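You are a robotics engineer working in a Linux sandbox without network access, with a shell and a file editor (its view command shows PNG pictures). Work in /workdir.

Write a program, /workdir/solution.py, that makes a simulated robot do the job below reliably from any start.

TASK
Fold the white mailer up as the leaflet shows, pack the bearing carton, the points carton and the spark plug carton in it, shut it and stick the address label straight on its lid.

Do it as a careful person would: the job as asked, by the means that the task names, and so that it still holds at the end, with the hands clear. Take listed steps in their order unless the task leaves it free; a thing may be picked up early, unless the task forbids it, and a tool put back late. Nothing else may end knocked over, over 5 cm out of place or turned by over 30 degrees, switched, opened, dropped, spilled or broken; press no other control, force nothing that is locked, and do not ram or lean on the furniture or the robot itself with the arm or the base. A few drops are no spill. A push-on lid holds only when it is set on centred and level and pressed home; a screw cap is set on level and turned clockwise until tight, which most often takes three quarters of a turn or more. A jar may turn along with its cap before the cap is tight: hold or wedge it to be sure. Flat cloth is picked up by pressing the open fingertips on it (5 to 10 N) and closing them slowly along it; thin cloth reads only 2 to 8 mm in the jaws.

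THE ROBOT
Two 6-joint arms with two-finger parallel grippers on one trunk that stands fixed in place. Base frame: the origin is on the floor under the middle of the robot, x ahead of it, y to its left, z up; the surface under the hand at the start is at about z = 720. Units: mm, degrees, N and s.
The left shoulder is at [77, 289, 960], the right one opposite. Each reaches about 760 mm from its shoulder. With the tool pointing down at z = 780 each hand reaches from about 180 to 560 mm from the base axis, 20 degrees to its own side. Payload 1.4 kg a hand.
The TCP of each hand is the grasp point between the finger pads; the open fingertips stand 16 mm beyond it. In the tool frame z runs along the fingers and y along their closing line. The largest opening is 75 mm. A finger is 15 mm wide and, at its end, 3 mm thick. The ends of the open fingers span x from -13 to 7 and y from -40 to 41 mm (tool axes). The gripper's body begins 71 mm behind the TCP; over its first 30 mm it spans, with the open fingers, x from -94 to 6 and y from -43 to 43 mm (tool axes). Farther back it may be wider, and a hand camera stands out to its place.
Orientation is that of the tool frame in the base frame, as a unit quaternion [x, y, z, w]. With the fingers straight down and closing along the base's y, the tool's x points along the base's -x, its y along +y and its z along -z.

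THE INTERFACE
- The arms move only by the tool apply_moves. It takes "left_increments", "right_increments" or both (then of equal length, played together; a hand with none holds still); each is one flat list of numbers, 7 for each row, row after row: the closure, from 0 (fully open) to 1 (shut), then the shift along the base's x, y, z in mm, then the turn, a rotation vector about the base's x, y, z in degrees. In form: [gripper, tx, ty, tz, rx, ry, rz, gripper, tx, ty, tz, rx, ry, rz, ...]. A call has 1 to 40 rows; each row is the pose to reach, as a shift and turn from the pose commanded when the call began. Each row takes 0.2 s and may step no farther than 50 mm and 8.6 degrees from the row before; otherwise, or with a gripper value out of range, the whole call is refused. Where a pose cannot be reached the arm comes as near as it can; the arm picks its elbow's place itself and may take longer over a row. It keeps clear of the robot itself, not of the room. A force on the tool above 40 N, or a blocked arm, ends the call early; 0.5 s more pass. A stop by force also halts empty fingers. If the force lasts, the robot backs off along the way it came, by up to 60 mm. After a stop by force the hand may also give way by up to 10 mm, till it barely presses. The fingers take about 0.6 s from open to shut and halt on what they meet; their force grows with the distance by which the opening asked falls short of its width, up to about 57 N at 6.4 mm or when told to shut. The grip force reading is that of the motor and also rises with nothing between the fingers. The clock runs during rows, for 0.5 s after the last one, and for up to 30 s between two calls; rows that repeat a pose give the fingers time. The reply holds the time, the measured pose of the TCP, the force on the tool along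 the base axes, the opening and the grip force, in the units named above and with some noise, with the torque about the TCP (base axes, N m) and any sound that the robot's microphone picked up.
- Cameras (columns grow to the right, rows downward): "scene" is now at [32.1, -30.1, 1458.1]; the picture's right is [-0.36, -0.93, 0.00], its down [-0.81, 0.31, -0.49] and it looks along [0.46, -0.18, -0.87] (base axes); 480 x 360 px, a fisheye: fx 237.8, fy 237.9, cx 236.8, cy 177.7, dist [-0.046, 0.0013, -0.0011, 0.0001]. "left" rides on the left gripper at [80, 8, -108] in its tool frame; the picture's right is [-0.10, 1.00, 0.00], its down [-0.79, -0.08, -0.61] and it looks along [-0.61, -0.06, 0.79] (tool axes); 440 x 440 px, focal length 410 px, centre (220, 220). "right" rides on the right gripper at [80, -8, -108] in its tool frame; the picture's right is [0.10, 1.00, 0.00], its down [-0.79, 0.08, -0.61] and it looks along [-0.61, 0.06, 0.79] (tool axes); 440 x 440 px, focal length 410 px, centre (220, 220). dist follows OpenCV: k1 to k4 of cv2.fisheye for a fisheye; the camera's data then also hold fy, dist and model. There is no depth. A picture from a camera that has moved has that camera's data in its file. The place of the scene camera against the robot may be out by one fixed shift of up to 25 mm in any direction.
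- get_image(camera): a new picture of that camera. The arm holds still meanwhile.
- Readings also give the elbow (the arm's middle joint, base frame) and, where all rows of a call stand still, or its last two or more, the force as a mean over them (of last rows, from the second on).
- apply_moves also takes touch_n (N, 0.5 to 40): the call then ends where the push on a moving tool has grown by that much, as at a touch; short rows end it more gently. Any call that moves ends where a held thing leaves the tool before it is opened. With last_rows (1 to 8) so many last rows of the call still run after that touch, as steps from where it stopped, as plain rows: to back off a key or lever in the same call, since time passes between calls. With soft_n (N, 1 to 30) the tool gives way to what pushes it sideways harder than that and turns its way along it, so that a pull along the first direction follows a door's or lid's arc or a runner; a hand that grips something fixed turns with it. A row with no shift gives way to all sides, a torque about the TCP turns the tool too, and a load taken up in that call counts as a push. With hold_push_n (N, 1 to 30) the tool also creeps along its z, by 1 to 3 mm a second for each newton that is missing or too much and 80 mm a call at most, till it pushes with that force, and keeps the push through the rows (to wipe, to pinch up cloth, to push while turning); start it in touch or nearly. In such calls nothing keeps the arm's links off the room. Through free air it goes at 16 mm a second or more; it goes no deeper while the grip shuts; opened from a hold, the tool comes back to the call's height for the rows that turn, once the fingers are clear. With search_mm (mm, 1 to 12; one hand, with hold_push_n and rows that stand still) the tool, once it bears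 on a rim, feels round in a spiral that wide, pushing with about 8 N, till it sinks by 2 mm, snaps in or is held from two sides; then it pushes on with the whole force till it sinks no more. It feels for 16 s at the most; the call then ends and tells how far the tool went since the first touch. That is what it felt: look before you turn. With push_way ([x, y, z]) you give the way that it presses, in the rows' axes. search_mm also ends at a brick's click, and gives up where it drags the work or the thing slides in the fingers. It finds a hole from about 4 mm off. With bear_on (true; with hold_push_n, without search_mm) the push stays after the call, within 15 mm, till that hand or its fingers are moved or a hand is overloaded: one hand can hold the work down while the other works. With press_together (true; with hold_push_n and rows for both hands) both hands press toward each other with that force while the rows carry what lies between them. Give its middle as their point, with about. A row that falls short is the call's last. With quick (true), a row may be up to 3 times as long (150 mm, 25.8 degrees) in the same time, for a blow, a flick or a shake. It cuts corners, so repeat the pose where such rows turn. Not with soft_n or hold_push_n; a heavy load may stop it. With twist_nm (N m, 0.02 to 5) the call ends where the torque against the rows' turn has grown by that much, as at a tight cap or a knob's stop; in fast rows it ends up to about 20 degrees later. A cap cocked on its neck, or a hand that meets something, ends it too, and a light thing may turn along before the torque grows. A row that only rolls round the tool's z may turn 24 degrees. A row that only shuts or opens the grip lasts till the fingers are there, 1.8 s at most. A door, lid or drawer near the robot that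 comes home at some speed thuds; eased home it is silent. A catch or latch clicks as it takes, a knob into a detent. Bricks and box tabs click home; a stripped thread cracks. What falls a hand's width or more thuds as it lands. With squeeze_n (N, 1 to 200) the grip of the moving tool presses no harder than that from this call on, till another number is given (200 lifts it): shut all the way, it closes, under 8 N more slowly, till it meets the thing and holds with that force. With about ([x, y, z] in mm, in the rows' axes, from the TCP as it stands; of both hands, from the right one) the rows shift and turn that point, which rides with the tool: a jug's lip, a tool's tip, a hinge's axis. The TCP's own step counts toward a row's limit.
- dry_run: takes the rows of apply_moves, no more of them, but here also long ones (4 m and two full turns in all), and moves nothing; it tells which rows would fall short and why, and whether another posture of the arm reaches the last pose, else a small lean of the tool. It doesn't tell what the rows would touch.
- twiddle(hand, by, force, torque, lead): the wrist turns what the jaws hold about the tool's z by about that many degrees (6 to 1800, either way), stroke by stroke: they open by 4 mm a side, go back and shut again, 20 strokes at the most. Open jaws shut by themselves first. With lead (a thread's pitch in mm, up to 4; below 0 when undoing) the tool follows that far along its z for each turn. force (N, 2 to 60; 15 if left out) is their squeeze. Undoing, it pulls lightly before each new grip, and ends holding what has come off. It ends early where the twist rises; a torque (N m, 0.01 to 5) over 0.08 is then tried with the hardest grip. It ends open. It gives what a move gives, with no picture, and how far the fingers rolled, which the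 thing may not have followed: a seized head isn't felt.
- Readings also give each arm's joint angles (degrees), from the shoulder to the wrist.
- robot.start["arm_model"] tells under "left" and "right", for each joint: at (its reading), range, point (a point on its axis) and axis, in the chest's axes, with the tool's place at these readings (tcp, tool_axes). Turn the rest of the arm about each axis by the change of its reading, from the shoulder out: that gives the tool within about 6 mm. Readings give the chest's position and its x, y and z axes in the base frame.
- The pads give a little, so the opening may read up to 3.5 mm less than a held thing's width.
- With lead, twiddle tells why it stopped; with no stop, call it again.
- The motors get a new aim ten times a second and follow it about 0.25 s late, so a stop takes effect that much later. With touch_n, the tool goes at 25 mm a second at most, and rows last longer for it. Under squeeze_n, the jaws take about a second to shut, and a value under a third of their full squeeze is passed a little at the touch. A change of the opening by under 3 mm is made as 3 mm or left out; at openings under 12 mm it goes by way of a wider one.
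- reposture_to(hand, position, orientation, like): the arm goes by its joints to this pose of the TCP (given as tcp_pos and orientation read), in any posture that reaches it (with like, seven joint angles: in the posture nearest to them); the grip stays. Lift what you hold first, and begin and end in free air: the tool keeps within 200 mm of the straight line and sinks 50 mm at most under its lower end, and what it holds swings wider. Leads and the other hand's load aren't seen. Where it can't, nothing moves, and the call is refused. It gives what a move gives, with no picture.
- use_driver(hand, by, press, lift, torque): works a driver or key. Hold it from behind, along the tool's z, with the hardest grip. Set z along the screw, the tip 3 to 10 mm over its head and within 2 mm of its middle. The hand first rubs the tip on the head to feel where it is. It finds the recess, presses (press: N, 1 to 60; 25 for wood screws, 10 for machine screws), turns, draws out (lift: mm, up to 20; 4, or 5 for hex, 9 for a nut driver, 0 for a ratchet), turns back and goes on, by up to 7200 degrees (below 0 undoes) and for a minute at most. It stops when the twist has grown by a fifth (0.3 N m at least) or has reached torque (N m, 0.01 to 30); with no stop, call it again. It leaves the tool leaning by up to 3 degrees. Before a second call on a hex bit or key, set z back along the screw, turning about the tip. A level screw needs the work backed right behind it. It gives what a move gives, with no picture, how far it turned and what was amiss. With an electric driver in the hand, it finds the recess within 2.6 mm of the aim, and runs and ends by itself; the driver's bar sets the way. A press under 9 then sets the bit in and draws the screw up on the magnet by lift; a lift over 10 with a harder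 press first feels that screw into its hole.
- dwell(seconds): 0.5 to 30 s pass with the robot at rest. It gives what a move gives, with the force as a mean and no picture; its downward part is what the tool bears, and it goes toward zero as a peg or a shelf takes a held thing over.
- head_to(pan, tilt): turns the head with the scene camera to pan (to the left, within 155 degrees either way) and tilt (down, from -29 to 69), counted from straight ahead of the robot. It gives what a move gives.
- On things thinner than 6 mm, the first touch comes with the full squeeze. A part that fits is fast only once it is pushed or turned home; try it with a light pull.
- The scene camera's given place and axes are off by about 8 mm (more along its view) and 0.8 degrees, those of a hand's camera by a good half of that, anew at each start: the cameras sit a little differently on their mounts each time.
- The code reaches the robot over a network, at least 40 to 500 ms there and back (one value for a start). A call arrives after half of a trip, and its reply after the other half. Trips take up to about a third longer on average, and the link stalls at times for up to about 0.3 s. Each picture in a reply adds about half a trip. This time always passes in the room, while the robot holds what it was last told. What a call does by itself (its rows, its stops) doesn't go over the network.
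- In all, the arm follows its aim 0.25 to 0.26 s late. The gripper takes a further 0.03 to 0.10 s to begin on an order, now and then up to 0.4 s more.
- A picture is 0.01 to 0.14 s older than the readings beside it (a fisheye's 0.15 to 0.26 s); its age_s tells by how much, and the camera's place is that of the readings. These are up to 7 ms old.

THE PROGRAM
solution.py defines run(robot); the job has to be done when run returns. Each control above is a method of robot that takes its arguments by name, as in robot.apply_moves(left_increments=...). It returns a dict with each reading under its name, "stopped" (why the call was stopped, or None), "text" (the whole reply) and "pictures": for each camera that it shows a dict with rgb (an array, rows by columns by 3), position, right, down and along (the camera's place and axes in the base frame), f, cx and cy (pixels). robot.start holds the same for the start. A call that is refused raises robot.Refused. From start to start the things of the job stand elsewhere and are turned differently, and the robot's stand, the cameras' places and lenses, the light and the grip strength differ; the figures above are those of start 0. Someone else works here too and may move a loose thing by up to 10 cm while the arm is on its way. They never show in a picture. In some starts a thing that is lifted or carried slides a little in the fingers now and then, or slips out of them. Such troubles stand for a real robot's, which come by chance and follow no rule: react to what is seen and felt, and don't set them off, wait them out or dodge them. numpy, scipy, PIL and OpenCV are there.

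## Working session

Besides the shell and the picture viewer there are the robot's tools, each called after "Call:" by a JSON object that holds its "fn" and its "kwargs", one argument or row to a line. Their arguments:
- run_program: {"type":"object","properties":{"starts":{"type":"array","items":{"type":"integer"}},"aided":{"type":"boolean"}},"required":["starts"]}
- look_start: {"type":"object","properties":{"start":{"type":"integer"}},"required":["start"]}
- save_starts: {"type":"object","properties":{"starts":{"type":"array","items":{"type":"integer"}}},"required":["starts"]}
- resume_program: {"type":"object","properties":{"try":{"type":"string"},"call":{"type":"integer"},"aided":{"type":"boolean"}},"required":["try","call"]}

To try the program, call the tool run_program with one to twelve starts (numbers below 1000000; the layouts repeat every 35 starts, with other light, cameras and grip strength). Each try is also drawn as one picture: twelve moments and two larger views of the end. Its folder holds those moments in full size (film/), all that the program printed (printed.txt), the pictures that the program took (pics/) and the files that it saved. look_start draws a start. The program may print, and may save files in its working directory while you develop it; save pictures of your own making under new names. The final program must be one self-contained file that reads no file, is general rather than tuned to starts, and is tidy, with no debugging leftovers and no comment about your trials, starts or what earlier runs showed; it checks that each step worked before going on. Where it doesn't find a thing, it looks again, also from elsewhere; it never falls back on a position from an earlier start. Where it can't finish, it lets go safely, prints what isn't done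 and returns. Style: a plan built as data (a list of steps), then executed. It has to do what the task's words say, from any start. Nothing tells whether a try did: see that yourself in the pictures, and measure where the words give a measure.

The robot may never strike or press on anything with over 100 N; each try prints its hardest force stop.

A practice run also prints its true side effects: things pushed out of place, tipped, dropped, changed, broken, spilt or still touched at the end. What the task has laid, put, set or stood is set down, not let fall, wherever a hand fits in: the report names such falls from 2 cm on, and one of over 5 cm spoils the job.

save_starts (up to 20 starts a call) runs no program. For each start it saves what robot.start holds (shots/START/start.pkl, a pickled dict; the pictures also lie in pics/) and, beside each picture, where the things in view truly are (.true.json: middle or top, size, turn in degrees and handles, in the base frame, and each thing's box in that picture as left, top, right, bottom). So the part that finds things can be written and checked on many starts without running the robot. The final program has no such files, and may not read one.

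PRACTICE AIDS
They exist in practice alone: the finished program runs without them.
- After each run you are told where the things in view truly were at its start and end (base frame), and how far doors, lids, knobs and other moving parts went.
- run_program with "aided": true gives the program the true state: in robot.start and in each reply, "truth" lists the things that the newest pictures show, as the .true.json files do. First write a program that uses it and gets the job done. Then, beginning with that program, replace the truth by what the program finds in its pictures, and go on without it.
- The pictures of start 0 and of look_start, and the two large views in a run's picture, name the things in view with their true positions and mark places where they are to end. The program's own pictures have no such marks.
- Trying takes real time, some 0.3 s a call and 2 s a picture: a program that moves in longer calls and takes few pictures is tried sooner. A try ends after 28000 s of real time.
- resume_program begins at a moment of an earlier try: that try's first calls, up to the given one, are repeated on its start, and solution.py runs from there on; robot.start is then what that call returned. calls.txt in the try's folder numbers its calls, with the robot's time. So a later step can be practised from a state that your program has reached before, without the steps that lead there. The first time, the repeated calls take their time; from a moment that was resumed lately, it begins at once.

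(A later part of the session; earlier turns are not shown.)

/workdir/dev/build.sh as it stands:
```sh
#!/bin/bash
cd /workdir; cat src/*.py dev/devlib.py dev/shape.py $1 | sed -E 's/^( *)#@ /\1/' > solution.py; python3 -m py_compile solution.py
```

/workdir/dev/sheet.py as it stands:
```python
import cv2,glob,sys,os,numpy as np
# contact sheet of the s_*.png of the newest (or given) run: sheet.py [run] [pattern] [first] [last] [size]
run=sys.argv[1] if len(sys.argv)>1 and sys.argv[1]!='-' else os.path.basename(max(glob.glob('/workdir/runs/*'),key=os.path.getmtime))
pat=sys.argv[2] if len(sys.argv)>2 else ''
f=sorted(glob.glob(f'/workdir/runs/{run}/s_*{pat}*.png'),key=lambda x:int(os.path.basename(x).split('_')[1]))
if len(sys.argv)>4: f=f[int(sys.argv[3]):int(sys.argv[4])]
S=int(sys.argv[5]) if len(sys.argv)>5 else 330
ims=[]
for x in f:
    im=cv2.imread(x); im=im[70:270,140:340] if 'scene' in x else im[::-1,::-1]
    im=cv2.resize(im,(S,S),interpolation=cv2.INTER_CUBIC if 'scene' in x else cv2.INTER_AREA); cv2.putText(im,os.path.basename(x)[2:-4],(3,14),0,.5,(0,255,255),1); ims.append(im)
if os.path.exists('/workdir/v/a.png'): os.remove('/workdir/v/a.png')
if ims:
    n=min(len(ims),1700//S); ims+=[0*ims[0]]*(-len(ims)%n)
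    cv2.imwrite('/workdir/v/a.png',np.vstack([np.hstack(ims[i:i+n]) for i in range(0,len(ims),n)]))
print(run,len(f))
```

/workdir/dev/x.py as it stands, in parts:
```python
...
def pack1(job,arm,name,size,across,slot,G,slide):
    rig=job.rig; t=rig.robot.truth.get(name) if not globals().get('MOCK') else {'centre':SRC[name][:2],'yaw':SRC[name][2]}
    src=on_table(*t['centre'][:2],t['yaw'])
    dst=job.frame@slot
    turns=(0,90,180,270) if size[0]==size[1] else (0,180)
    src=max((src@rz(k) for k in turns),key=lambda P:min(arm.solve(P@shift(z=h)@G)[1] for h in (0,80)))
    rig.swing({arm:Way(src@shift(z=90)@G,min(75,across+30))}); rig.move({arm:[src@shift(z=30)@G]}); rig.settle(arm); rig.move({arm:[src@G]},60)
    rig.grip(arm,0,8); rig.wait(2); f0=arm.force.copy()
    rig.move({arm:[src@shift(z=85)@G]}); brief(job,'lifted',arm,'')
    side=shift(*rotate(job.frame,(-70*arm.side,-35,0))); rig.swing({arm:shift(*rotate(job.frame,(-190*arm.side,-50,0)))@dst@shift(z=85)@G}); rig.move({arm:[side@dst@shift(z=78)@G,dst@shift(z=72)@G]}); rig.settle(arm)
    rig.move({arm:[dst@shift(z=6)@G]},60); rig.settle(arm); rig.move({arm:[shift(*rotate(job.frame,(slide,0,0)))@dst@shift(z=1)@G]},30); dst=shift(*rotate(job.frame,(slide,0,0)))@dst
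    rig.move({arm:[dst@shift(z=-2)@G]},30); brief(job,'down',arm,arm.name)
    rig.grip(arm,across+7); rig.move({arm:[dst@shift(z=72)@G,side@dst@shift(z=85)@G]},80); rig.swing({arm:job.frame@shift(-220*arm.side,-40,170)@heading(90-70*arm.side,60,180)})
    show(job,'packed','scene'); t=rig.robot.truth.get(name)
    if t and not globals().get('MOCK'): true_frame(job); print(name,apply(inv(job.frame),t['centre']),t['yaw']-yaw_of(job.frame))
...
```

```bash
cd /workdir; cat src/e_job.py src/f_fold.py
```

```text
# ---------------------------------------------------------------- the job

HEAD = dict(pan=0.0, tilt=58.0)


class Job:
    """The robot, and what it knows of the things on the table."""

    def __init__(self, robot):
        self.rig = Rig(robot)
        self.left, self.right = self.arms = self.rig.arms
        self.survey = Survey(self.arms)
        self.masks = {}
        self.frame = None           # the mailer's

    def other(self, arm):
        return self.right if arm is self.left else self.left

    def look(self, arm=None):
        """A picture from an arm's camera or from the scene camera, with its corrected pose."""
        name = arm.name if arm else "scene"
        self.rig.wait()
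        view = View(self.rig.call("get_image", camera=name)["pictures"][name])
        if arm:
            view.given, view.pose = arm.q, arm.camera(arm.q, arm.errors)
            view.free = self.masks.get(arm, view.free)
        else:
            view.given, view.pose = view.pose, view.pose @ nudge(self.survey.scene_error)
        return view

    # Paths at the mailer are given in its frame and as for the left hand; the right hand mirrors them.

    def placed(self, paths):
        return {arm: [as_way(way).placed(self.frame, arm.side) for way in ways] for arm, ways in paths.items()}

    def move(self, arm, *ways, **options):
        self.rig.move(self.placed({arm: ways}), **options)

    def follow(self, arm, *ways, **options):
        self.rig.follow(self.placed({arm: ways}), **options)

    def swing(self, arm, way):
        self.rig.swing({arm: self.placed({arm: [way]})[arm][0]})

    def draw_back(self, arm, distance, **options):
        self.rig.move({arm: [SLACK, arm.wanted @ shift(z=-distance)]}, **options)

    def park(self, *arms):
        self.rig.swing({arm: tool((230, 500 * arm.side, 930), -UP, rotate(rz(45 * arm.side), (-1, 0, 0))) for arm in arms})

    def survey_poses(self, arm, count):
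        """Varied poses, well over the table, from which a hand's camera sees the blank."""
        random, poses = np.random.default_rng(0), []
        while len(poses) < count:
            T = rz(random.uniform(-80, 20) * arm.side) @ ry(180 - random.uniform(-20, 45)) @ rx(random.uniform(-25, 25))
            T = T @ rz(random.uniform(-100, 100))
            camera = T @ inv(TIP) @ arm.lens
            target = apply(self.frame, [random.uniform(-130, 130), random.uniform(-60, 170), 0])
            T[:3, 3] = target - rotate(camera, [0, -0.2, 1]) * random.uniform(230, 340) - camera[:3, 3]
            q, room = arm.solve(T)
            if room > 12 and camera[2, 2] < -0.55 and T[2, 3] > TABLE + 115 and 230 < T[0, 3] < 620:
                poses.append(q)
        route = [arm.goal]
        while poses:
            route.append(poses.pop(int(np.argmin([np.abs(q - route[-1]).max() for q in poses]))))
        return route[1:]

    def calibrate(self):
        self.rig.call("head_to", **HEAD)
        self.park(*self.arms)
        view = self.look()
        self.frame, share = find_blank(view)
        self.survey.places.append([*self.frame[:2, 3], yaw_of(self.frame)])
        self.survey.add(None, view, view.given, *match_blank(view, self.frame, 3)[:2])
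        for arm in self.arms:
            views = []
            for q in self.survey_poses(arm, 10):
                self.rig.move({arm: [Way(joints=q, width=OPEN)]}, 200)
                views.append(self.look(arm))
            self.park(arm)
            tips, hand = find_tips(views)
            self.survey.tips[arm] = views[0], tips
            self.masks[arm] = 1 - cv2.dilate(hand.astype(np.float32), np.ones((7, 7)))
            for k, view in enumerate(views):
                view.free, view.pose = self.masks[arm], arm.camera(view.given, arm.errors)
                frame, information, share = match_blank(view, on_table(*self.survey.places[-1]), 45 if k < 3 else 15)
                if share > 0.7:
                    self.survey.add(arm, view, view.given, frame, information)
                    sizes = self.survey.solve()
        print(sizes.round(1))
        self.frame = on_table(*self.survey.places[-1])


# ---------------------------------------------------------------- folding

OUT, BACK = np.array([-1.0, 0, 0]), np.array([0, 1.0, 0])


def prise(job, arm, panel, reach, along, lean, camera, angle, squeeze, press):
    """Lifts a panel's edge off the table: one finger stands behind its crease, the other closes on its edge."""
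    hinge, behind = crease(panel, {}), 9
    span = min(reach + behind + 10, OPEN + 4)

    def pose(a, span=None, height=0):
        chord = np.array([reach * cos(a) + behind, reach * sin(a) - CARD])
        return (hinge @ shift(-behind, along, CARD / 2 + height + 5 * abs(sin(lean)))
                @ ry(-np.degrees(np.arctan2(chord[1], chord[0])))
                @ tool(((span or np.linalg.norm(chord)) / 2, 0, 0), (0, sin(lean), -cos(lean)), (0, camera, 0)))

    def push(down, lift):
        standing = rotate(hinge, (0, (down - lift) * sin(lean / 3.5), -down))
        return np.r_[standing + lift * UP, np.cross(rotate(hinge, (-(reach + behind) / 2, 0, 0)), standing - lift * UP)]

    job.swing(arm, Way(pose(0, span, 80), span - 4))
    job.move(arm, pose(0, span, 8))
    job.rig.settle(arm)
    job.move(arm, pose(0, span), Way(push=push(press / 1.6, -press / 5.5)), speed=25)
    job.move(arm, Way(pose(0, reach + behind + 3), reach + behind - 4), speed=25, squeeze_n=squeeze)
    job.rig.grip(arm, 0, squeeze)
    job.move(arm, *[Way(pose(a), push=push(press, 3)) for a in steps(0, angle, 6)], speed=25)
    job.rig.wait(8)
    #@ brief(job,'prised',arm,'','fW','Llidwing','LinW','LWtop','RinW','RWtop')
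    job.move(arm, Way(push=push(8, 0)), speed=50)
    job.rig.grip(arm, span - 4)
    job.move(arm, SLACK, pose(angle * 0.75, span, 12), pose(angle / 3, span, 60), speed=50)


def prise_side(job, arm):
    prise(job, arm, "left inner", 59.2, 0, -20, 1, 44, squeeze=11, press=22)
    #@ brief(job,'side prised',arm,'scene','LinW','LWtop','RinW','RWtop')


def hold_down(job, arm, point, width, lean, force=19):
    """Holds the mailer down at a point of its floor with a hand whose fingers run down along lean."""
    along = np.r_[lean, -np.sqrt(1 - np.dot(lean, lean))]
    aside = -unit(np.r_[lean, 0])
    pose = lambda height, back=0: tool(np.r_[point, height] + back * aside, along, aside)
    job.swing(arm, Way(pose(100, 20), width))
    job.move(arm, pose(55), pose(14, -6))
    job.rig.settle(arm)
    job.move(arm, pose(5), Way(push=force * np.r_[0.4 * along[:2], -1]), speed=40)
    return lambda: job.move(arm, SLACK, pose(20, 3), pose(70, 40), pose(120, 55), shift(x=-210) @ pose(130, 55))


def shove(job, arm, place):
    """Slides the mailer to a new place by its standing front wall."""
    jaws = lambda height=0: shift(-35, -62, 36 + height) @ heading(0, 75, 180)
    job.swing(arm, Way(jaws(80), 40))
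    job.move(arm, jaws())
    job.rig.settle(arm)
    job.rig.grip(arm, 0, 20)
    job.frame = place
    job.move(arm, jaws(), speed=50)
    job.rig.settle(arm)
    job.rig.grip(arm, 40)
    job.move(arm, jaws(80))


def holding(x, height=0.0):
    """Shut fingers on the floor of a mailer whose front and back walls stand."""
    return shift(x, 0, 3 + height) @ heading(60, 57, 150)


def hold_floor(job, arm, x):
    job.move(arm, Way(holding(x, 10), 0, (0, 0, 0)))
    job.rig.settle(arm)
    job.move(arm, holding(x), Way(push=(1, 1, -17)), speed=40)


def fold_front(job, top=155):
    arm, hinge = job.left, crease("front", {})
    #@ job.assume={}
    prise(job, arm, "front", 61, -45, 0, -1, 28, squeeze=11, press=26)

    def fork(a, out=0, height=0):
        tilt = np.interp(a, (15, 70), (30, 14))
        along = unit((-sin(tilt), np.clip((a - 20) / 160, 0, 0.7), -cos(tilt)))
        point = apply(ry(-a), (61, -45, -1.4)) + 11 * along if a < 90 - tilt else apply(ry(-a), (50, -45, -1.4))
        return hinge @ by_finger(tool(point + [out, 0, height], along, (0, -1, 0)), (1, 0, 0), 24)

    inward = lambda a, force: rotate(hinge @ ry(-a), force * UP)
    job.move(arm, Way(fork(11, 16, 60), 24))
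    release = hold_down(job, job.right, (-50, 55), OPEN, (sin(42), 0))
    job.move(arm, fork(11, 16))
    job.rig.settle(arm)
    job.move(arm, fork(11), Way(fork(20), push=inward(20, 3.5)), speed=30)
    #@ job.assume=lambda s:{'front':20+s*(top-20)}; TOUCH.add('front')
    job.follow(arm, *[Way(fork(a), push=inward(a, np.interp(a, (20, 140), (3.5, 5.5)))) for a in (*steps(20, top, 10), top)], most=8)
    #@ brief(job,'front',arm,'left','fW')
    job.rig.wait(10)
    #@ job.assume=lambda s:{'front':top-s*(top-80)}
    job.move(arm, *[Way(fork(a), push=(0, 0, 0)) for a in steps(top, 80, 12)], speed=60)
    #@ job.assume={'front':93}
    job.move(arm, fork(80, height=70))
    release()
    #@ brief(job,'front done',arm,'scene','fW')


def fold_back(job, top=155):
    """The back wall has no free edge, so it is raised by the lid's left wing."""
    arm, helper = job.left, job.right
    #@ job.assume={'front':93}; TOUCH.update(['left wing','lid']); K=('fW','bW','lid','Llidwing')
    prise(job, arm, "left wing", 52.2, -186, -38, 1, 40, squeeze=8, press=18)
    #@ brief(job,'wing',arm,'',*K); true_frame(job)

    def angles(a):
        return {"back": a, "left wing": np.interp(a, (0, 45, 90, 125), (28, 22, 10, -12)),
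                "lid": np.interp(a, (0, 15, 45, 60, 138, 165), (0, 11, 11, 7, 7, -30))}

    def jaws(a, point, dip, skew, width):
        """The jaws round the wing, with the lower finger's tip at a point of the lid's frame."""
        lid = folded("lid", angles(a))
        along = rotate(lid, (cos(skew) * cos(dip), sin(skew), -cos(skew) * sin(dip)))
        normal = rotate(lid, (sin(dip), 0, cos(dip)))
        return by_finger(tool(apply(lid, point), along, np.cross(along, normal)), -normal, width - 3)

    def fork(a):
        x, y, z, dip, skew, width = (np.interp(a, (4, 15, 35, 56), values) for values in (
            (-92, -90, -90, -90), (198, 196, 190, 184), (-6, -4, -3, -2), (38, 32, 24, 22), (20, 15, 0, -22), (28, 22, 16, 14)))
        return Way(jaws(a, (x, y, z), dip, skew, width), width, rotate(rx(a), 2.8 * UP))

    pinch = lambda a, dip=None: jaws(a, (-90, 184, -1), angles(a)["left wing"] if dip is None else dip, -22, 3)

    def raised(a):
        radial = rotate(rx(a + 4), BACK)
        return Way(pinch(a), 0, rotate(rx(a + 4), 3.2 * UP) - np.interp(a, (56, 75, 95), (0, 2, 11)) * radial, loose=radial)

    def lowered(a, share=1.0, dip=None):
        return Way(pinch(a, dip), 0, share * np.array([0, -0.8, -np.interp(a, (100, 138), (11, 7))]), loose=UP)

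    release = hold_down(job, helper, (5, 0), OPEN, (0, sin(38)))
    #@ job.assume={'front':93,'left wing':14}
    entry = [jaws(0, (x, y, z), dip, 20, 30) for x, y, z, dip in (
        (-156, 184, 2.5, 50), (-134, 186, 2.5, 48), (-122, 188, 2.5, 46), (-114, 190, 3, 42), (-106, 193, 4, 40),
        (-99, 196, 5, 38), (-94, 198, 6, 38))]
    job.swing(arm, Way(shift(z=60) @ entry[0], 30))
    job.move(arm, shift(z=3) @ entry[0])
    job.rig.settle(arm)
    job.move(arm, *entry[:2], speed=30)
    #@ brief(job,'under',arm,'left',*K); job.assume=None
    job.follow(arm, *entry[2:], speed=40)
    #@ job.assume=lambda s:{'front':93,**angles(56*s)}
    job.follow(arm, *map(fork, [*steps(0, 16, 4), *steps(16, 56, 7)]), most=5)
    #@ job.assume={'front':93,**angles(56)}
    job.move(arm, Way(pinch(56), 8), speed=40)
    job.rig.grip(arm, 0, 30)
    arm.extra = np.zeros(3)
    #@ brief(job,'pinch',arm,'',*K); job.assume=lambda s:{'front':93,**angles(56+39*s)}
    job.follow(arm, *map(raised, steps(56, 95, 7)), most=2)
    #@ job.assume={'front':93,**angles(95)}
    release()
    #@ job.assume=lambda s:{'front':93,**angles(95+43*s)}
    job.follow(arm, *map(lowered, steps(95, 138, 6.5)), most=2)
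    #@ brief(job,'138',arm,'',*K); job.assume={'front':93,**angles(138)}

    def presser(a, force=0, height=0):
        point = apply(folded("back", {"back": a}), (-45, 61.5 + 46, -1 - height))
        return Way(tool(point, (sin(35), -0.15, -cos(35)), OUT), 0, force * unit((0, -0.5 * sin(a), -1)))

    job.swing(helper, Way(shift(-110, 0, 60) @ presser(138, height=40).tip, 0))
    job.move(helper, presser(138, height=25))
    job.move(helper, presser(138, 5), speed=40)
    #@ job.assume=lambda s:{'front':93,**angles(138+(top-138)*s)}; TOUCH.add('back')
    job.rig.follow(job.placed({arm: [Way(pinch(a), push=(0, 0, np.interp(a, (138, 155), (-4, 2)))) for a in steps(138, top, 5)],
                               helper: [presser(a, 11) for a in steps(138, top, 5)]}), most=6)
    job.rig.wait(10)
    #@ brief(job,'pressed',helper,'scene',*K); job.assume=lambda s:{'front':93,**angles(top+(138-top)*s)}
    job.rig.move(job.placed({arm: [lowered(138)], helper: [presser(138)]}), speed=40)
    #@ job.assume={'front':93,**angles(138)}
    job.move(helper, presser(138, height=25), shift(-170, 0, 80) @ presser(138, height=25).tip)
    #@ job.assume=lambda s:{'front':93,**angles(138-48*s)}
    job.move(arm, lowered(125, 0.7, -8), lowered(110, 0.5, -4), lowered(100, 0.3, -2), lowered(92, 0.2, 0), speed=60)
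    #@ brief(job,'returned',arm,'',*K); job.assume={'front':93,'back':92}
    job.move(arm, SLACK)
    job.rig.grip(arm, 26)
    job.draw_back(arm, 75, speed=60)
    #@ brief(job,'back done',arm,'scene',*K)


STANDING = {"front": 90, "back": 90}


EAR_SWEEPS = {      # the ear's angle, and the fingers' heading as they push it
    "left back ear": ((-40, 5, 42, 75), (20, -5, 40, 75), (50, 10, 38, 90), (80, 28, 32, 102), (135, 48, 30, 118), (165, 58, 30, 132)),
    "left front ear": ((-65, 50, 65, 70), (-10, 60, 58, 70), (50, 32, 52, 45), (110, 2, 55, 15), (165, -28, 50, -28))}


def fold_ear(job, arm, name, first, top=165):
    """Sweeps an ear into the mailer with shut fingers."""
    def stick(a, back=0):
        point = apply(folded(name, {**STANDING, name: a}), (-141, 92 if "back" in name else -92, -5))
        return shift(*point) @ heading(*between(a, EAR_SWEEPS[name])) @ shift(z=-back)

    #@ K=('LfE','LbE','RfE','RbE','bW','fW'); sd=arm.name; nm=name.replace('left',sd); TOUCH.add(nm); base=dict(job.assume)
    job.move(arm, Way(stick(first, 60), 0), stick(first))
    #@ job.assume=lambda s:{**base,nm:max(base[nm],first+s*(top-first))}
    job.follow(arm, *map(stick, steps(first, top, 15)), most=3)
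    job.rig.wait(8)
    #@ brief(job,name[5:],arm,arm.name,*K); job.assume=lambda s:{**base,nm:max(95,top-s*(top-70))}
    job.move(arm, *[Way(stick(a), push=(0, 0, 0)) for a in steps(top, 70, 20)])
    #@ job.assume={**base,nm:95}
    job.move(arm, stick(70, 80))


def right_walls(job, arm):
    """Folding the ears pushes the front and back walls out; this pushes them upright again."""
    #@ K=('LfE','LbE','RfE','RbE','bW','fW','lid'); TOUCH.update(['front','back'])
    for sign, facing in ((-1, heading(20, 50, 45)), (1, heading(-3, 40, 52))):
        stick = lambda y, back=0: shift(-88, sign * y, 40) @ facing @ shift(z=-back)
        job.move(arm, stick(82, 90), stick(82))
        job.move(arm, stick(62), Way(push=(0, -sign * 1.5, 0)), speed=40)
        #@ brief(job,'nudged',arm,'',*K)
        job.move(arm, Way(stick(80), push=(0, 0, 0)), stick(80, 90))
    #@ brief(job,'walls',arm,'',*K)


def fold_side(job, arm):
    """Raises the side wall at the arm's side, rolls it over the ears and clicks its tabs home."""
    def jaws(x, z, tilt, lean, width):
        """The inner finger's tip is at x and z; with a tilt, the outer finger's is lower."""
        T = tool((x, 0, z), (sin(tilt) * cos(lean), sin(lean), -cos(tilt) * cos(lean)), -BACK)
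        return T @ shift(0, np.sign(T[:3, 1] @ OUT) * width / 2, 0)

    def pushing(outer, top, inner, reach, force, drag=0.0):
        panel = folded("left inner", {"left outer": outer, "left top": top, "left inner": inner})
        x, _, z = apply(panel, (-171 - reach, 0, -2))
        tilt, lean, width = between(outer, ((0, 45, 0, 0), (20, 42, 2, 0), (50, 35, 14, 20), (90, 25, 28, 52)))
        return Way(jaws(x, z, tilt, lean, width), width, rotate(panel, (-drag, 0, force)))

    def astride(z, force):
        x, tilt = between(z, ((20, -90, 0), (26, -79, 5), (32, -70, 10), (40, -63, 16), (50, -59, 22), (70, -58, 25)))
        width = (x + 105) / cos(tilt)
        return Way(jaws(x, z, tilt, 28, width), width, (np.interp(z, (25, 55), (0, 3.5)), 0.25 * force, -force))

    def finger():
        return apply(inv(job.frame) @ arm.tip, [(0, -arm.opening / 2, 0), (0, arm.opening / 2, 0)])[:, ::2].dot(
            np.diag([arm.side, 1])).max(0)

    #@ K=[k.replace('L',arm.name[0].upper()) for k in ('LoutW','LWtop','LinW','bW','fW')]; sd=arm.name; TOUCH.update([sd+' inner',sd+' outer',sd+' top'])
    #@ A=lambda f,t,i:{k.replace('left',sd):v for k,v in {**STANDING,'left outer':f,'left top':t,'left inner':i,'left front ear':90,'left back ear':90}.items()}; job.assume=A(0,0,19)
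    entry = lambda x, height=0: Way(jaws(x, 4 + height, 45, 0, 0), 0)
    job.move(arm, entry(-245, 80), entry(-245, 4))
    job.rig.settle(arm)
    job.move(arm, entry(-213), speed=40)
    #@ job.assume=lambda s:A(90*s,5,25)
    job.follow(arm, *[pushing(a, 5, 25, np.interp(a, (40, 90), (32, 20)), 2.2) for a in (0, 5, *range(10, 91, 10))], most=4)
    #@ brief(job,'up',arm,'',*K); job.assume=A(90,15,32)
    job.move(arm, pushing(90, 5, 25, 14, 3))
    job.move(job.other(arm), Way(push=(6, 1, -18)))
    for force in np.arange(7, 18, 1.5):
        job.move(arm, pushing(90, 15, 32, 14, force, 1.5), speed=30)
        job.rig.wait()
        #@ print(force,finger(),end=' '); brief(job,'',arm,'',*K)
        if finger()[0] > -80 or globals().get("MOCK"):
            break
    else:
        raise Failed("the side wall's top crease doesn't give")
    #@ job.assume=None
    force, z = 5.0, 78.0
    for _ in range(25):
        job.move(arm, astride(z - 7, force), speed=40)
        job.rig.wait()
        sunk, z = z - finger()[1], finger()[1]
        force = np.clip(force + (6 - sunk) / 5, 3, 14)
        #@ print('%.1f'%force,finger(),end=' '); brief(job,'',arm,'',*K)
        if z < 28 or globals().get('MOCK') and _>6:
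            break
    #@ brief(job,'rolled',arm,arm.name,*K); save(job,'rolled'+sd)
    job.move(job.other(arm), Way(push=(1, 1, -17)))
    job.rig.wait(6)
    job.move(arm, Way(jaws(-92, 27, 0, 26, 16), 22, (0, 0, 0)), speed=30)
    job.rig.heard = ""
    job.rig.grip(arm, 0)
    job.rig.grip(arm, 7)
    for force in (8, 14, 20, 24, 28):
        job.move(arm, Way(jaws(-92, 24, 0, 26, 16), push=(0, 0.25 * force, -force)), speed=40)
        job.rig.wait()
        #@ brief(job,'down%d'%force,arm,'',*K)
        if "click" in job.rig.heard:
            break
    job.move(arm, SLACK)
    job.rig.grip(arm, 30)
    job.draw_back(arm, 90)
    #@ brief(job,'side done',arm,'scene',*K)
```

```bash
cd /workdir; cat src/g_lid.py dev/devlib.py dev/full1.py
```

```text
# ---------------------------------------------------------------- the lid

TRAY = {**STANDING, **{side + part: angle for side in ("left ", "right ") for part, angle in (
    ("front ear", 90), ("back ear", 90), ("outer", 90), ("top", 80), ("inner", 100))}}


def hold_side(job, arm):
    """Holds the mailer by its side wall."""
    jaws = lambda height=0: shift(-99.5, -26, 44 + height) @ heading(90, 45, 180)
    job.swing(arm, Way(jaws(70), 40))
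    job.move(arm, jaws())
    job.rig.settle(arm)
    job.rig.grip(arm, 0)
    job.move(arm, Way(push=(0, 0, -12)))

    def release():
        job.move(arm, SLACK)
        job.rig.grip(arm, 40)
        job.move(arm, jaws(70))
    return release


def at_flap(panel, lid, angle, point, slant, camera, tilt=0):
    """Jaws either side of a flap's plane, at a point of its crease's frame; they point at the crease, but for slant."""
    return crease(panel, {**TRAY, "lid": lid}) @ ry(-angle) @ shift(*point) @ ry(-tilt) @ tool(
        (0, 0, 0), (-cos(slant), sin(slant), 0), (camera * sin(slant), camera * cos(slant), 0))


def turn_flap(job, arm, panel, along, slant, moment, lids):
    """Turns the tuck or a wing in between the fingers, while the lid goes through the given angles."""
    def turned(a, share):
        lid = np.interp(a, (0, 105), lids)
        tip, hinge = at_flap(panel, lid, a, (26, along, 0), slant, 1), crease(panel, {**TRAY, "lid": lid})
        force = 0 * UP if "wing" in panel else rotate(rx(lid), BACK) * (moment + 4 * (lids[0] - lid)) / 120
        torque = -hinge[:3, 1] * moment - np.cross(tip[:3, 3] - apply(hinge, (0, along, 0)), force)
        return Way(tip, 0, share * np.r_[force, torque])

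    #@ nm=panel.replace('left',arm.name); K=('lid','tuck','Llidwing','Rlidwing','fW','bW'); base={**job.assume}; job.assume=base; TOUCH.add(nm)
    start = at_flap(panel, 0, lids[0], (26, along, 0), slant, 1)
    job.swing(arm, Way(start @ shift(z=-80), 50))
    job.move(arm, start)
    job.rig.settle(arm)
    job.move(arm, Way(turned(0, 0).tip, 20), speed=60)
    job.rig.grip(arm, 0)
    #@ brief(job,'pinched',arm,arm.name,*K); job.assume=lambda s:{**base,nm:105*s,'lid':np.interp(s,(0,1),lids)}
    job.follow(arm, *[turned(a, min(1, a / 30)) for a in steps(0, 105, 10)], most=3)
    job.rig.wait(8)
    #@ brief(job,'turned',arm,'scene',*K); job.assume=lambda s:{**base,nm:105-40*s,'lid':np.interp(105-40*s,(0,105),lids)}
    job.move(arm, *[turned(a, (a - 65) / 40) for a in steps(105, 65, 10)])
    #@ job.assume=job.assume(1)
    job.rig.grip(arm, 24)
    job.draw_back(arm, 70)
    #@ brief(job,'let go',arm,'',*K)


def flatten_flap(job, arm, panel, along, slant, camera, force, lids, tilt):
    """Squeezes a flap that has been turned in flat against the lid, so that it keeps more than a right angle."""
    def astride(x, width=44):
        lid = np.interp(x, (0, 50), lids[::-1])
        inward = -crease(panel, {**TRAY, "lid": lid})[:3, 0]
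        return Way(at_flap(panel, lid, 0, (x, along, width / 2 - 5), slant, camera, tilt * (width - 14) / 30), width,
                   inward * force * np.interp(x, (-25, 0, 25, 35), (0.7, 1, 0.3, 0)))

    #@ nm=panel.replace('left',arm.name); K=('lid','tuck','Llidwing','Rlidwing','fW','bW'); base={**job.assume}; job.assume=base; TOUCH.add(nm)
    job.swing(arm, Way(astride(50).tip @ shift(z=-35), 44))
    job.move(arm, astride(50))
    job.rig.settle(arm)
    #@ brief(job,'before',arm,arm.name,*K); job.assume=lambda s:{**base,nm:65+60*s*s,'lid':np.interp(s,(0,.67),lids)}
    job.follow(arm, *map(astride, steps(50, -25, 7)), most=6)
    #@ brief(job,'astride',arm,arm.name,*K); job.assume=None
    job.move(arm, astride(-25, 14), speed=30)
    job.rig.grip(arm, 0)
    job.move(arm, SLACK)
    job.rig.wait(10)
    #@ brief(job,'flat',arm,arm.name,*K)
    job.move(arm, Way(astride(-20, 50).tip, 50), at_flap(panel, lids[1], 0, (50, along, 20), slant, camera, tilt), speed=50)
    #@ job.assume={**base,nm:103,'lid':lids[1]/2}; brief(job,'flap done',arm,'scene',*K)


def shut_lid(job, arm):
    """Brings the lid down with one finger on it, while the other keeps the tuck turned in."""
    def astride(a):
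        depth, tilt, width, normal, radial = between(a, (
            (0, 14, 0, 28, 0.5, 4), (20, 20, -15, 28, 1.5, 4), (45, 28, -32, 29, 2.7, 2.7), (68, 28, -35, 29, 3, 1.3),
            (76, 28, -43, 56, 3, 0.7), (90, 28, -57, 56, 3, 0)))
        finger = at_flap("tuck", a, 0, (-depth, 20, -1.4), -35, 1, tilt)
        hinge = crease("tuck", {**TRAY, "lid": a})
        return Way(finger @ shift(0, np.sign(finger[:3, 1] @ hinge[:3, 2]) * width / 2, 0), width,
                   rotate(hinge, (-radial, 0, normal)))

    #@ K=('lid','tuck','Llidwing','Rlidwing','fW','bW'); base={**TRAY,'tuck':104,'left wing':104,'right wing':104}; job.assume={**base,'lid':0}; TOUCH.update(['lid','front','tuck'])
    wide = lambda x: Way(at_flap("tuck", 0, 0, (x, 20, 8), -35, 1), 52)
    job.swing(arm, Way(shift(x=-50) @ wide(30).tip, 52))
    job.move(arm, wide(15))
    job.rig.settle(arm)
    job.move(arm, wide(-12), astride(0), speed=40)
    #@ brief(job,'astride',arm,arm.name,*K)
    for a in steps(0, 90, 5):
        #@ job.assume={**base,'lid':a,'tuck':110 if a<70 else 100}
        job.follow(arm, astride(a), most=4)
        if gap(arm.tip, arm.wanted)[0] > 25:
            raise Failed('the lid jams')
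        #@ brief(job,'lid%d'%a,arm,arm.name*int(a%15==0),*K)
    for force in (6, 9, 12):
        job.move(arm, Way(push=(0, 0, -force)))
        #@ brief(job,'press',arm,'',*K)
    job.rig.wait(10)
    #@ brief(job,'home',arm,'',*K)
    job.move(arm, SLACK, shift(z=80) @ astride(90).tip, speed=40)
    #@ brief(job,'shut',arm,'scene',*K)


import pickle, os, sys, copyreg
np.set_printoptions(precision=1,suppress=True,linewidth=200)
class Spy:
    """dev wrapper: counts calls, keeps the newest truth"""
    def __init__(s,robot,n=0): s.r=robot; s.n=n; s.start=robot.start; s.Refused=robot.Refused; s.truth={t['name']:t for t in robot.start.get('truth',[])}; s.last=robot.start
    def __getattr__(s,k):
        def f(**a):
            r=getattr(s.r,k)(**a); s.n+=1; s.last=r
            s.truth={t['name']:t for t in r.get('truth',[])}
            for key in r:
                if 'sound' in key or 'hear' in key or 'short' in key or 'reach' in key: print('   [%d] %s: %s'%(s.n,key,r[key]))
            for line in r.get('text','').splitlines():
                if re.search('click|thud|heard|crack',line): print('   [%d] TEXT'%s.n,line[:200])
            if r.get('stopped'): print('   [%d] STOP'%s.n,r['stopped'])
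            return r
        return f
def _arm(name,d):
    a=Arm.__new__(Arm); a.__dict__.update(d); return a
class P(pickle.Pickler):
    def persistent_id(s,o):
        if isinstance(o,Spy): return 'spy'
        if isinstance(o,type) and globals().get(o.__name__) is o: return 'cls:'+o.__name__
    def reducer_override(s,o):
        if globals().get(type(o).__name__) is type(o) and not isinstance(o,(type,Spy)): return copyreg._reconstructor,(type(o),object,None),o.__dict__
        return NotImplemented
def save(job,name):
    spy=job.rig.robot; job.assume=None
    with open(f'ck_{name}.pkl','wb') as f: P(f).dump((job,spy.n))
    print('CHECKPOINT',name,'call',spy.n)
def restore(robot,run,name):
    spy=Spy(robot)
    class U(pickle.Unpickler):
        def persistent_load(s,pid): return spy if pid=='spy' else globals()[pid[4:]]
    job,spy.n=U(open(f'/workdir/runs/{run}/ck_{name}.pkl','rb')).load()
    for a in job.arms: a.push=np.r_[a.push,np.zeros(6-len(a.push))]; a.extra=getattr(a,'extra',np.zeros(3))
    JOBS[:]=[job]
    return job
JOBS=[]
AB={'left':'L','right':'R','front':'f','back':'b','outer':'out','inner':'in','wall':'W','ear':'E','lid':'lid','wing':'wing','top':'top','tuck':'tuck','flap':''}
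def angles(job):
    T=job.rig.robot.truth; s=' '.join(''.join(AB[w] for w in n.split()[2:])+'=%d'%round(t['now']) for n,t in sorted(T.items()) if 'now' in t)
    m=T.get('white mailer')
    return s+(' | %s yaw %.0f tilt %s'%([int(v) for v in m['centre']],m['yaw'],m['tilt']) if m else '')
def where(job,arm): return '%s %s F%s w%.0f'%(arm.name[0],apply(inv(job.frame),arm.tip[:3,3]),rotate(inv(job.frame),arm.force),arm.opening)
def show(job,label,*cams):
    job.rig.wait()
    for c in cams:
        r=job.rig.call('get_image',camera=c); cv2.imwrite('s_%03d_%s_%s.png'%(job.rig.robot.n,label.replace(' ','_'),c),r['pictures'][c]['rgb'][...,::-1])
    print(f'[{job.rig.robot.n}]',label,*[where(job,a) for a in job.arms if a.tip[2,3]<915 or abs(a.tip[1,3])<400],'|',angles(job))
def brief(job,label,arm,cam,*keys):
    job.rig.wait()
    for c in cam.split():
        r=job.rig.call('get_image',camera=c); cv2.imwrite('s_%03d_%s_%s.png'%(job.rig.robot.n,label.replace(' ','_'),c),r['pictures'][c]['rgb'][...,::-1])
    print(f'[{job.rig.robot.n}]',label,where(job,arm),'g%.0f'%arm.grip_force,*[w for w in angles(job).split() if w.split('=')[0] in keys],angles(job).partition('|')[2].replace(', ',',').replace('yaw ','').replace(' tilt 0','') if keys else '')
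_wait=Rig.wait
def _logged(s,seconds=0.5):
    _wait(s,seconds)
    if isinstance(s.robot,Spy):
        with open('log.txt','a') as f:
            for a in s.arms: print(a.side,*a.aim,*a.q,*a.force,*s.robot.last[a.name+'_wrist_torque'],file=f)
Rig.wait=_logged
import re
def dry(job,arm,tips):
    origin=chain(arm.side,arm.aim)[0]; flat=[]
    for T in tips:
        T=T@inv(TIP); flat+=[1-arm.width/OPEN,*(T[:3,3]-origin[:3,3]),*rotvec(T@inv(origin))]
    return job.rig.robot.dry_run(**{arm.name+'_increments':[float(v) for v in flat]})
def finger(T,toward,width):
    return T@shift(0,-np.sign(T[:3,1]@toward)*(width/2+2),0)
def seen_tip(job,arm):
    v=job.look(arm); f,info,share=match_blank(v,job.frame,6)
    return inv(f)@arm.tip_at(arm.q),share
def now(job,name): return job.rig.robot.truth.get('white mailer '+name,{}).get('now',np.nan)
def quick_carry(job,arm,src,dst,width,z=6):
    rig=job.rig; best=None
    for k in (0,90,180,270):
        for lean in (0,15,30,40):
            G=rz(k)@tool((0,0,z+5*sin(lean)),(sin(lean),0,-cos(lean)),(-1,0,0)); room=min(arm.solve(P@shift(z=h)@G)[1] for P in (src,dst) for h in (0,80))-lean/3
            if best is None or room>best[0]: best=room,G
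    G=best[1]; rig.swing({arm:src@shift(z=90)@G}); rig.move({arm:[Way(src@shift(z=30)@G,width=75)]}); rig.settle(arm); rig.move({arm:[src@G]},60)
    rig.send({arm:[(arm.aim,0)]},squeeze_n=8); rig.move({arm:[src@shift(z=60)@G,dst@shift(z=60)@G,dst@shift(z=10)@G]}); rig.move({arm:[dst@G]},30); rig.send({arm:[(arm.aim,75)]},squeeze_n=200); rig.move({arm:[dst@shift(z=90)@G]})
def true_frame(job):
    t=job.rig.robot.truth.get('white mailer')
    if t and not globals().get('MOCK'): job.frame=on_table(t['centre'][0],t['centre'][1],t['yaw'])
    return job.frame
def ori(az,el,roll): return rz(az)@ry(90+el)@rz(180+roll)
_rmove=Rig.move
def _lmove(s,paths,speed=120.0,**o):
    _rmove(s,paths,speed,**o)
    if isinstance(s.robot,Spy) and not globals().get('MOCK'):
        with open('moves.txt','a') as f:
            B=JOBS[0].frame if JOBS and JOBS[0].frame is not None else np.eye(4)
            print(s.robot.n,*['%s want%s miss%s push%s w%.0f g%.0f'%(a.name[0],apply(inv(B),a.wanted[:3,3]).round(),rotate(inv(B),(a.tip-a.wanted)[:3,3]).round(),rotate(inv(B),a.push[:3]),a.opening,a.grip_force) for a in paths],file=f)
Rig.move=_lmove
def run(robot):
    job=restore(robot,'046_start18','clear')
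    rig,L,R=job.rig,job.left,job.right
    job.assume={}
    prise_side(job,R); true_frame(job); job.park(R); prise_side(job,L); job.move(L,Way(shift(0,-60,130)@heading(0,90,90))); true_frame(job); save(job,'prised')
    fold_front(job); true_frame(job); save(job,'F')
    fold_back(job); job.park(L,R); show(job,'FB','scene'); true_frame(job); save(job,'FB')
    job.assume={**STANDING,'lid':-6,'right top':13,'right inner':13}
    release=hold_down(job,R,(-52,2),36,(0,sin(35))); brief(job,'hold',R,'scene','fW','bW'); true_frame(job)
    job.swing(L,Way(shift(-190, 0, 110) @ heading(0, 42, 65), 0))
    fold_ears(job,L); save(job,'ears')
    fold_side(job,L); release(); save(job,'left'); show(job,'end','scene')
```

```bash
cd /workdir; cat dev/m.sh; dev/m.sh 2>&1 | tail -20
```

```text
#!/bin/bash
cd /workdir; dev/build.sh ${1:-dev/x.py} && python3 dev/mock.py 45 | grep -v '^[0-9]' | sed -E 's/\[[lr] (left|right) (outer|inner|top|front ear):f[12]@[0-9]* -?[0-9]\]//g; s/\[[lr] front:f[12]@37 6\]//' | grep -v ': *$'
-- astride
-- flat
-- flap done
-- wing
-- pinched
-- turned
-- let go
-- before
  m64 line 1176:  [r lid:f1@-0 4] [r AIMROOM@[ 13.  43.  99.  20.  37. 112.] 6]
-- astride
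-- flat
-- flap done
  m68 line 1147:  [r tuck:f1@42 2]
  m70 line 1150:  [r tuck:f2@23 -1]
-- pinched
  m71 line 1153:  [l left wing:f2@62 4] [r tuck:f2@25 -1] [r right wing:f1@32 1]
-- turned
  m72 line 1156:  [r tuck:f1@25 -1] [r right wing:f1@32 1] [r tuck:f2@25 -1]
-- let go
-- flaps
```

Call:
{"fn": "resume_program", "kwargs": {
  "try": "058_start18",
  "call": 601,
  "aided": true
}}

```text
start 18: the program crashed; ended at 1221 s after 83 calls; force stops 0; side effects: none; picture: runs/063_start18/film.png
truly, at the start (base frame, mm): white mailer middle [434.0, 31.0, 721.0], turned -88.0 degrees; bearing carton middle [612.0, 225.0, 729.0], turned 66.0 degrees; white mailer inside top [438.0, 31.0, 723.0], turned -88.0 degrees; points carton middle [446.0, -271.0, 730.0], turned -70.0 degrees; spark plug carton middle [565.0, 334.0, 732.0], turned -166.0 degrees; address label middle [598.0, -321.0, 795.0], turned -72.0 degrees; white mailer right front ear middle [347.0, -100.0, 721.0], turned to -0.0 degrees (shut 90.0, open 0.0); white mailer front wall middle [342.0, 28.0, 721.0], turned to 0.0 degrees (shut 90.0, open 0.0); white mailer right outer wall middle [438.0, -103.0, 721.0], turned to 0.0 degrees (shut 90.0, open 0.0); white mailer right wall top middle [439.0, -137.0, 721.0], turned to 0.0 degrees (shut 90.0, open 0.0); white mailer right inner wall middle [440.0, -171.0, 721.0], turned to 0.0 degrees (shut 90.0, open 0.0); white mailer left front ear middle [339.0, 155.0, 721.0], turned to -0.0 degrees (shut 90.0, open 0.0); white mailer right back ear middle [529.0, -94.0, 721.0], turned to 0.0 degrees (shut 90.0, open 0.0); white mailer left inner wall middle [428.0, 232.0, 721.0], turned to 0.0 degrees (shut 90.0, open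 0.0); white mailer back wall middle [526.0, 33.0, 721.0], turned to -0.0 degrees (shut 90.0, open 0.0); white mailer left outer wall middle [430.0, 164.0, 721.0], turned to 0.0 degrees (shut 90.0, open 0.0)
truly, at the end (base frame, mm): white mailer middle [431.0, 19.0, 721.0], turned -89.0 degrees; bearing carton middle [429.0, 67.0, 732.0], turned 3.0 degrees; white mailer inside top [435.0, 19.0, 723.0], turned -89.0 degrees; points carton middle [441.0, 13.0, 733.0], turned 1.0 degrees; spark plug carton middle [565.0, 334.0, 732.0], turned -166.0 degrees; white mailer right lid wing middle [496.0, -94.0, 844.0], turned to -1.3 degrees (shut 90.0, open 0.0); white mailer left lid wing middle [491.0, 135.0, 844.0], turned to 2.1 degrees (shut 90.0, open 0.0); white mailer right wall top middle [432.0, -81.0, 783.0], turned to 79.7 degrees (shut 90.0, open 0.0); white mailer left wall top middle [429.0, 120.0, 783.0], turned to 79.7 degrees (shut 90.0, open 0.0); white mailer right outer wall middle [432.0, -84.0, 752.0], turned to 89.7 degrees (shut 90.0, open 0.0); white mailer left outer wall middle [429.0, 123.0, 752.0], turned to 89.6 degrees (shut 90.0, open 0.0); white mailer right inner wall middle [432.0, -77.0, 754.0], turned to 99.5 degrees (shut 90.0, open 0.0); white mailer left inner wall middle [429.0, 116.0, 754.0], turned to 99.5 degrees (shut 90.0, open 0.0); white mailer left back ear middle [464.0, 120.0, 751.0], turned to 89.6 degrees (shut 90.0, open 0.0); white mailer tuck flap middle [495.0, 20.0, 929.0], turned to 0.0 degrees (shut 90.0, open 0.0); white mailer lid middle [494.0, 20.0, 842.0], turned to -0.3 degrees (shut 90.0, open 0.0)
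truly, parts that move: white mailer right front ear turns from 90 (shut) to 0 (open) degrees: -0 at the start, -0 to -0 on the way, -0 at the end; white mailer front wall turns from 90 (shut) to 0 (open) degrees: 0 at the start, 0 to 90.7 on the way, 90.6 at the end; white mailer right outer wall turns from 90 (shut) to 0 (open) degrees: 0 at the start, 0 to 89.7 on the way, 89.7 at the end; white mailer right wall top turns from 90 (shut) to 0 (open) degrees: 0 at the start, 0 to 79.7 on the way, 79.7 at the end; white mailer right inner wall turns from 90 (shut) to 0 (open) degrees: 0 at the start, 0 to 99.5 on the way, 99.5 at the end; white mailer left front ear turns from 90 (shut) to 0 (open) degrees: -0 at the start, -0 to -0 on the way, -0 at the end; white mailer right back ear turns from 90 (shut) to 0 (open) degrees: 0 at the start, 0 to 0 on the way, 0 at the end; white mailer left inner wall turns from 90 (shut) to 0 (open) degrees: 0 at the start, 0 to 99.5 on the way, 99.5 at the end
[603] start |  | [430, 14, 721] yaw -89 tilt 0
[618] lifted l [-426.9  -31.4   88.1] F[-0.3 -0.3 -2.2] w52 g5 
[641] down l [-26.5  -3.5   6. ] F[-1.4 -1.9  3.8] w52 g6 
[646] packed l [-220.1  -40.3  167.7] F[ 0.3  0.  -0.9] w59 | bW=89 fW=91 LinW=100 Llidwing=2 LWtop=80 lid=0 RinW=100 Rlidwing=-1 RWtop=80 tuck=0 | [430, 14, 721] yaw -89 tilt 0
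bearing carton [-32.   -1.4  12. ] 91.0
[661] lifted r [284.7  10.8  92.1] F[-0.2 -0.2 -1.7] w39 g8 
[679] down r [ 6.7  2.7 13.9] F[ 1.9 -0.2  2.4] w39 g8 
[684] packed l [-220.5  -35.9  173.9] F[ 0.   0.5 -0.5] w59 r [220.3 -37.6 171.3] F[-0.6  0.6 -1. ] w47 | bW=89 fW=91 LinW=100 Llidwing=2 LWtop=80 lid=0 RinW=100 Rlidwing=-1 RWtop=80 tuck=0 | [431, 19, 721] yaw -89 tilt 0
points carton [ 6.2  9.9 13. ] 90.0
Traceback (most recent call last):
  File "solution.py", line 1391, in run
    pack1(job,L,'spark plug carton',(88,24,24),24,shift(43,0,CARD)@rz(90),shift(0,0,12)@heading(0,58,180),0)
    ~~~~~^^^^^^^^^^^^^^^^^^^^^^^^^^^^^^^^^^^^^^^^^^^^^^^^^^^^^^^^^^^^^^^^^^^^^^^^^^^^^^^^^^^^^^^^^^^^^^^^^^^
  File "solution.py", line 1371, in pack1
    src=on_table(*t['centre'][:2],t['yaw'])
                  ~^^^^^^^^^^
TypeError: 'NoneType' object is not subscriptable
```

```bash
cd /workdir; sed -i "s/t=rig.robot.truth.get(name) if not globals().get('MOCK') else/t=rig.robot.truth.get(name) if name in rig.robot.truth and not globals().get('MOCK') else/" dev/x.py; dev/build.sh dev/x.py; python3 dev/sheet.py 063
```

```text
063 0
```

Call:
{"fn": "resume_program", "kwargs": {
  "try": "058_start18",
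  "call": 601,
  "aided": true
}}

```text
start 18: the program ran to its end; ended at 1623 s after 330 calls; force stops 0; side effects: none; picture: runs/064_start18/film.png
truly, at the start (base frame, mm): white mailer middle [434.0, 31.0, 721.0], turned -88.0 degrees; bearing carton middle [612.0, 225.0, 729.0], turned 66.0 degrees; white mailer inside top [438.0, 31.0, 723.0], turned -88.0 degrees; points carton middle [446.0, -271.0, 730.0], turned -70.0 degrees; spark plug carton middle [565.0, 334.0, 732.0], turned -166.0 degrees; address label middle [598.0, -321.0, 795.0], turned -72.0 degrees; white mailer right front ear middle [347.0, -100.0, 721.0], turned to -0.0 degrees (shut 90.0, open 0.0); white mailer front wall middle [342.0, 28.0, 721.0], turned to 0.0 degrees (shut 90.0, open 0.0); white mailer right outer wall middle [438.0, -103.0, 721.0], turned to 0.0 degrees (shut 90.0, open 0.0); white mailer right wall top middle [439.0, -137.0, 721.0], turned to 0.0 degrees (shut 90.0, open 0.0); white mailer right inner wall middle [440.0, -171.0, 721.0], turned to 0.0 degrees (shut 90.0, open 0.0); white mailer left front ear middle [339.0, 155.0, 721.0], turned to -0.0 degrees (shut 90.0, open 0.0); white mailer right back ear middle [529.0, -94.0, 721.0], turned to 0.0 degrees (shut 90.0, open 0.0); white mailer left inner wall middle [428.0, 232.0, 721.0], turned to 0.0 degrees (shut 90.0, open 0.0); white mailer back wall middle [526.0, 33.0, 721.0], turned to -0.0 degrees (shut 90.0, open 0.0); white mailer left outer wall middle [430.0, 164.0, 721.0], turned to 0.0 degrees (shut 90.0, open 0.0)
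truly, at the end (base frame, mm): white mailer middle [434.0, 35.0, 721.0], turned -86.0 degrees; bearing carton middle [430.0, 76.0, 732.0], turned 5.0 degrees; white mailer inside top [438.0, 35.0, 723.0], turned -86.0 degrees; points carton middle [452.0, 18.0, 733.0], turned 4.0 degrees; spark plug carton middle [446.0, -20.0, 735.0], turned -175.0 degrees; white mailer left lid wing middle [476.0, 124.0, 846.0], turned to 103.3 degrees (shut 90.0, open 0.0); white mailer left wall top middle [428.0, 135.0, 783.0], turned to 78.4 degrees (shut 90.0, open 0.0); white mailer right lid wing middle [486.0, -49.0, 846.0], turned to 103.3 degrees (shut 90.0, open 0.0); white mailer right wall top middle [440.0, -65.0, 783.0], turned to 80.1 degrees (shut 90.0, open 0.0); white mailer left outer wall middle [428.0, 138.0, 752.0], turned to 89.7 degrees (shut 90.0, open 0.0); white mailer left inner wall middle [428.0, 131.0, 754.0], turned to 100.8 degrees (shut 90.0, open 0.0); white mailer right front ear middle [406.0, -67.0, 751.0], turned to 89.6 degrees (shut 90.0, open 0.0); white mailer right outer wall middle [440.0, -69.0, 752.0], turned to 89.6 degrees (shut 90.0, open 0.0); white mailer right inner wall middle [440.0, -62.0, 754.0], turned to 99.1 degrees (shut 90.0, open 0.0); white mailer left back ear middle [462.0, 137.0, 751.0], turned to 89.6 degrees (shut 90.0, open 0.0); white mailer right back ear middle [475.0, -63.0, 751.0], turned to 89.6 degrees (shut 90.0, open 0.0)
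truly, parts that move: white mailer right front ear turns from 90 (shut) to 0 (open) degrees: -0 at the start, -0 to 89.6 on the way, 89.6 at the end; white mailer front wall turns from 90 (shut) to 0 (open) degrees: 0 at the start, 0 to 90.7 on the way, 90.2 at the end; white mailer right outer wall turns from 90 (shut) to 0 (open) degrees: 0 at the start, 0 to 89.6 on the way, 89.6 at the end; white mailer right wall top turns from 90 (shut) to 0 (open) degrees: 0 at the start, 0 to 80.1 on the way, 80.1 at the end; white mailer right inner wall turns from 90 (shut) to 0 (open) degrees: 0 at the start, 0 to 100.4 on the way, 99.1 at the end; white mailer left front ear turns from 90 (shut) to 0 (open) degrees: -0 at the start, -0 to 89.7 on the way, 89.6 at the end; white mailer right back ear turns from 90 (shut) to 0 (open) degrees: 0 at the start, 0 to 89.6 on the way, 89.6 at the end; white mailer left inner wall turns from 90 (shut) to 0 (open) degrees: 0 at the start, 0 to 101.3 on the way, 100.8 at the end
.4] F[-0.4 -2.3  0.6] w2 g55 bW=90 fW=90 Llidwing=1 lid=0 Rlidwing=-1  [431,26,721] -89
[769] turned l [-80.3  35.9 145.1] F[-0.1 -4.   4. ] w2 g55 bW=86 fW=90 Llidwing=106 lid=3 Rlidwing=-1 tuck=0  [431,26,721] -89
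[773] let go l [-125.3  -14.7  186.1] F[ 1.2  1.1 -0.2] w24 g0 bW=89 fW=90 Llidwing=62 lid=1 Rlidwing=-1 tuck=0  [431,26,721] -89
[785] before l [-142.4   45.6  130.6] F[ 0.2 -0.4 -0.8] w45 g0 bW=89 fW=90 Llidwing=62 lid=1 Rlidwing=-1  [431,26,721] -89
[798] astride l [-67.7  44.7 129.7] F[-1.6  1.6 -1. ] w45 g0 fW=90 Llidwing=121 lid=-2 tuck=0  [431,26,721] -89
[804] flat l [-67.9  60.5 132.9] F[-0.5 -2.   1.7] w6 g11 fW=90 Llidwing=172 lid=0 tuck=0  [431,26,721] -89
[807] flap done l [-141.7   42.   129.7] F[ 1.  -1.9  0.8] w50 g0 fW=90 Llidwing=104 Rlidwing=-1  [431,26,721] -89
[814] wing l [-220.1  -39.8  168.9] F[-0.3  1.   0.1] w50 r [221.1 -41.9 168.6] F[-0.5 -0.2 -1.2] w40 | LbE=90 LinW=100 Llidwing=104 LoutW=90 LWtop=80 RbE=90 RfE=90 RinW=99 Rlidwing=-1 RWtop=80 | [431, 26, 721] yaw -89 tilt 0
[840] pinched r [117.9  60.6 143.4] F[-0.1  0.9  0. ] w2 g55 fW=90 Llidwing=103 Rlidwing=0  [432,31,722] -88
[854] turned r [ 86.3  35.6 142.8] F[ 1.5 -1.2 -0.7] w2 g55 Llidwing=103 lid=0 Rlidwing=105 tuck=0  [432,31,722] -88
[858] let go r [126.1 -13.1 188.4] F[-0.4  1.6 -0.1] w24 g0 bW=90 fW=90 Llidwing=103 Rlidwing=62  [432,31,721] -88
[870] before r [140.9  42.8 127.9] F[ 0.5  1.7 -0.3] w45 g0 fW=90 Llidwing=103 Rlidwing=62  [432,31,721] -88
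[883] astride r [ 67.5  44.8 129.9] F[ 1.4  1.2 -0.6] w45 g0 fW=90 Llidwing=103 lid=-2 Rlidwing=124  [432,31,722] -88
[889] flat r [ 67.4  57.1 132.1] F[ 1.3 -2.1  0.6] w5 g55 fW=90 Llidwing=103 lid=0 Rlidwing=172  [431,32,722] -88
[892] flap done r [142.1  41.7 128.1] F[-0.7 -2.   0.7] w50 g0 fW=90 Llidwing=103 Rlidwing=103  [431,32,721] -88
CHECKPOINT wings call 892
[906] pinched r [ 68.2  27.3 200.3] F[-0.8  2.9  0.7] w2 g55 bW=91 fW=90 Llidwing=103 lid=10 Rlidwing=103 tuck=4  [431,32,722] -88
[920] turned r [ 64.1  94.6 180.1] F[ 1.  -2.4  1.6] w2 g55 fW=90 Llidwing=103 lid=-16 Rlidwing=103 tuck=99  [435,34,722] -86 tilt 1
[924] let go r [ 80.   10.3 239.3] F[-1.2  1.  -0. ] w24 g0 bW=89 fW=90 Llidwing=103 Rlidwing=103 tuck=58  [434,35,721] -86
[931] flaps l [-219.7  -38.   169.3] F[ 0.4  0.5 -0.6] w40 r [220.5 -39.5 168.4] F[ 0.2 -1.2 -0.2] w24 | LbE=90 LfE=90 LinW=101 Llidwing=103 LoutW=90 LWtop=78 RbE=90 RfE=90 RinW=99 Rlidwing=103 RWtop=80 | [434, 35, 721] yaw -86 tilt 0
CHECKPOINT flaps call 931
```

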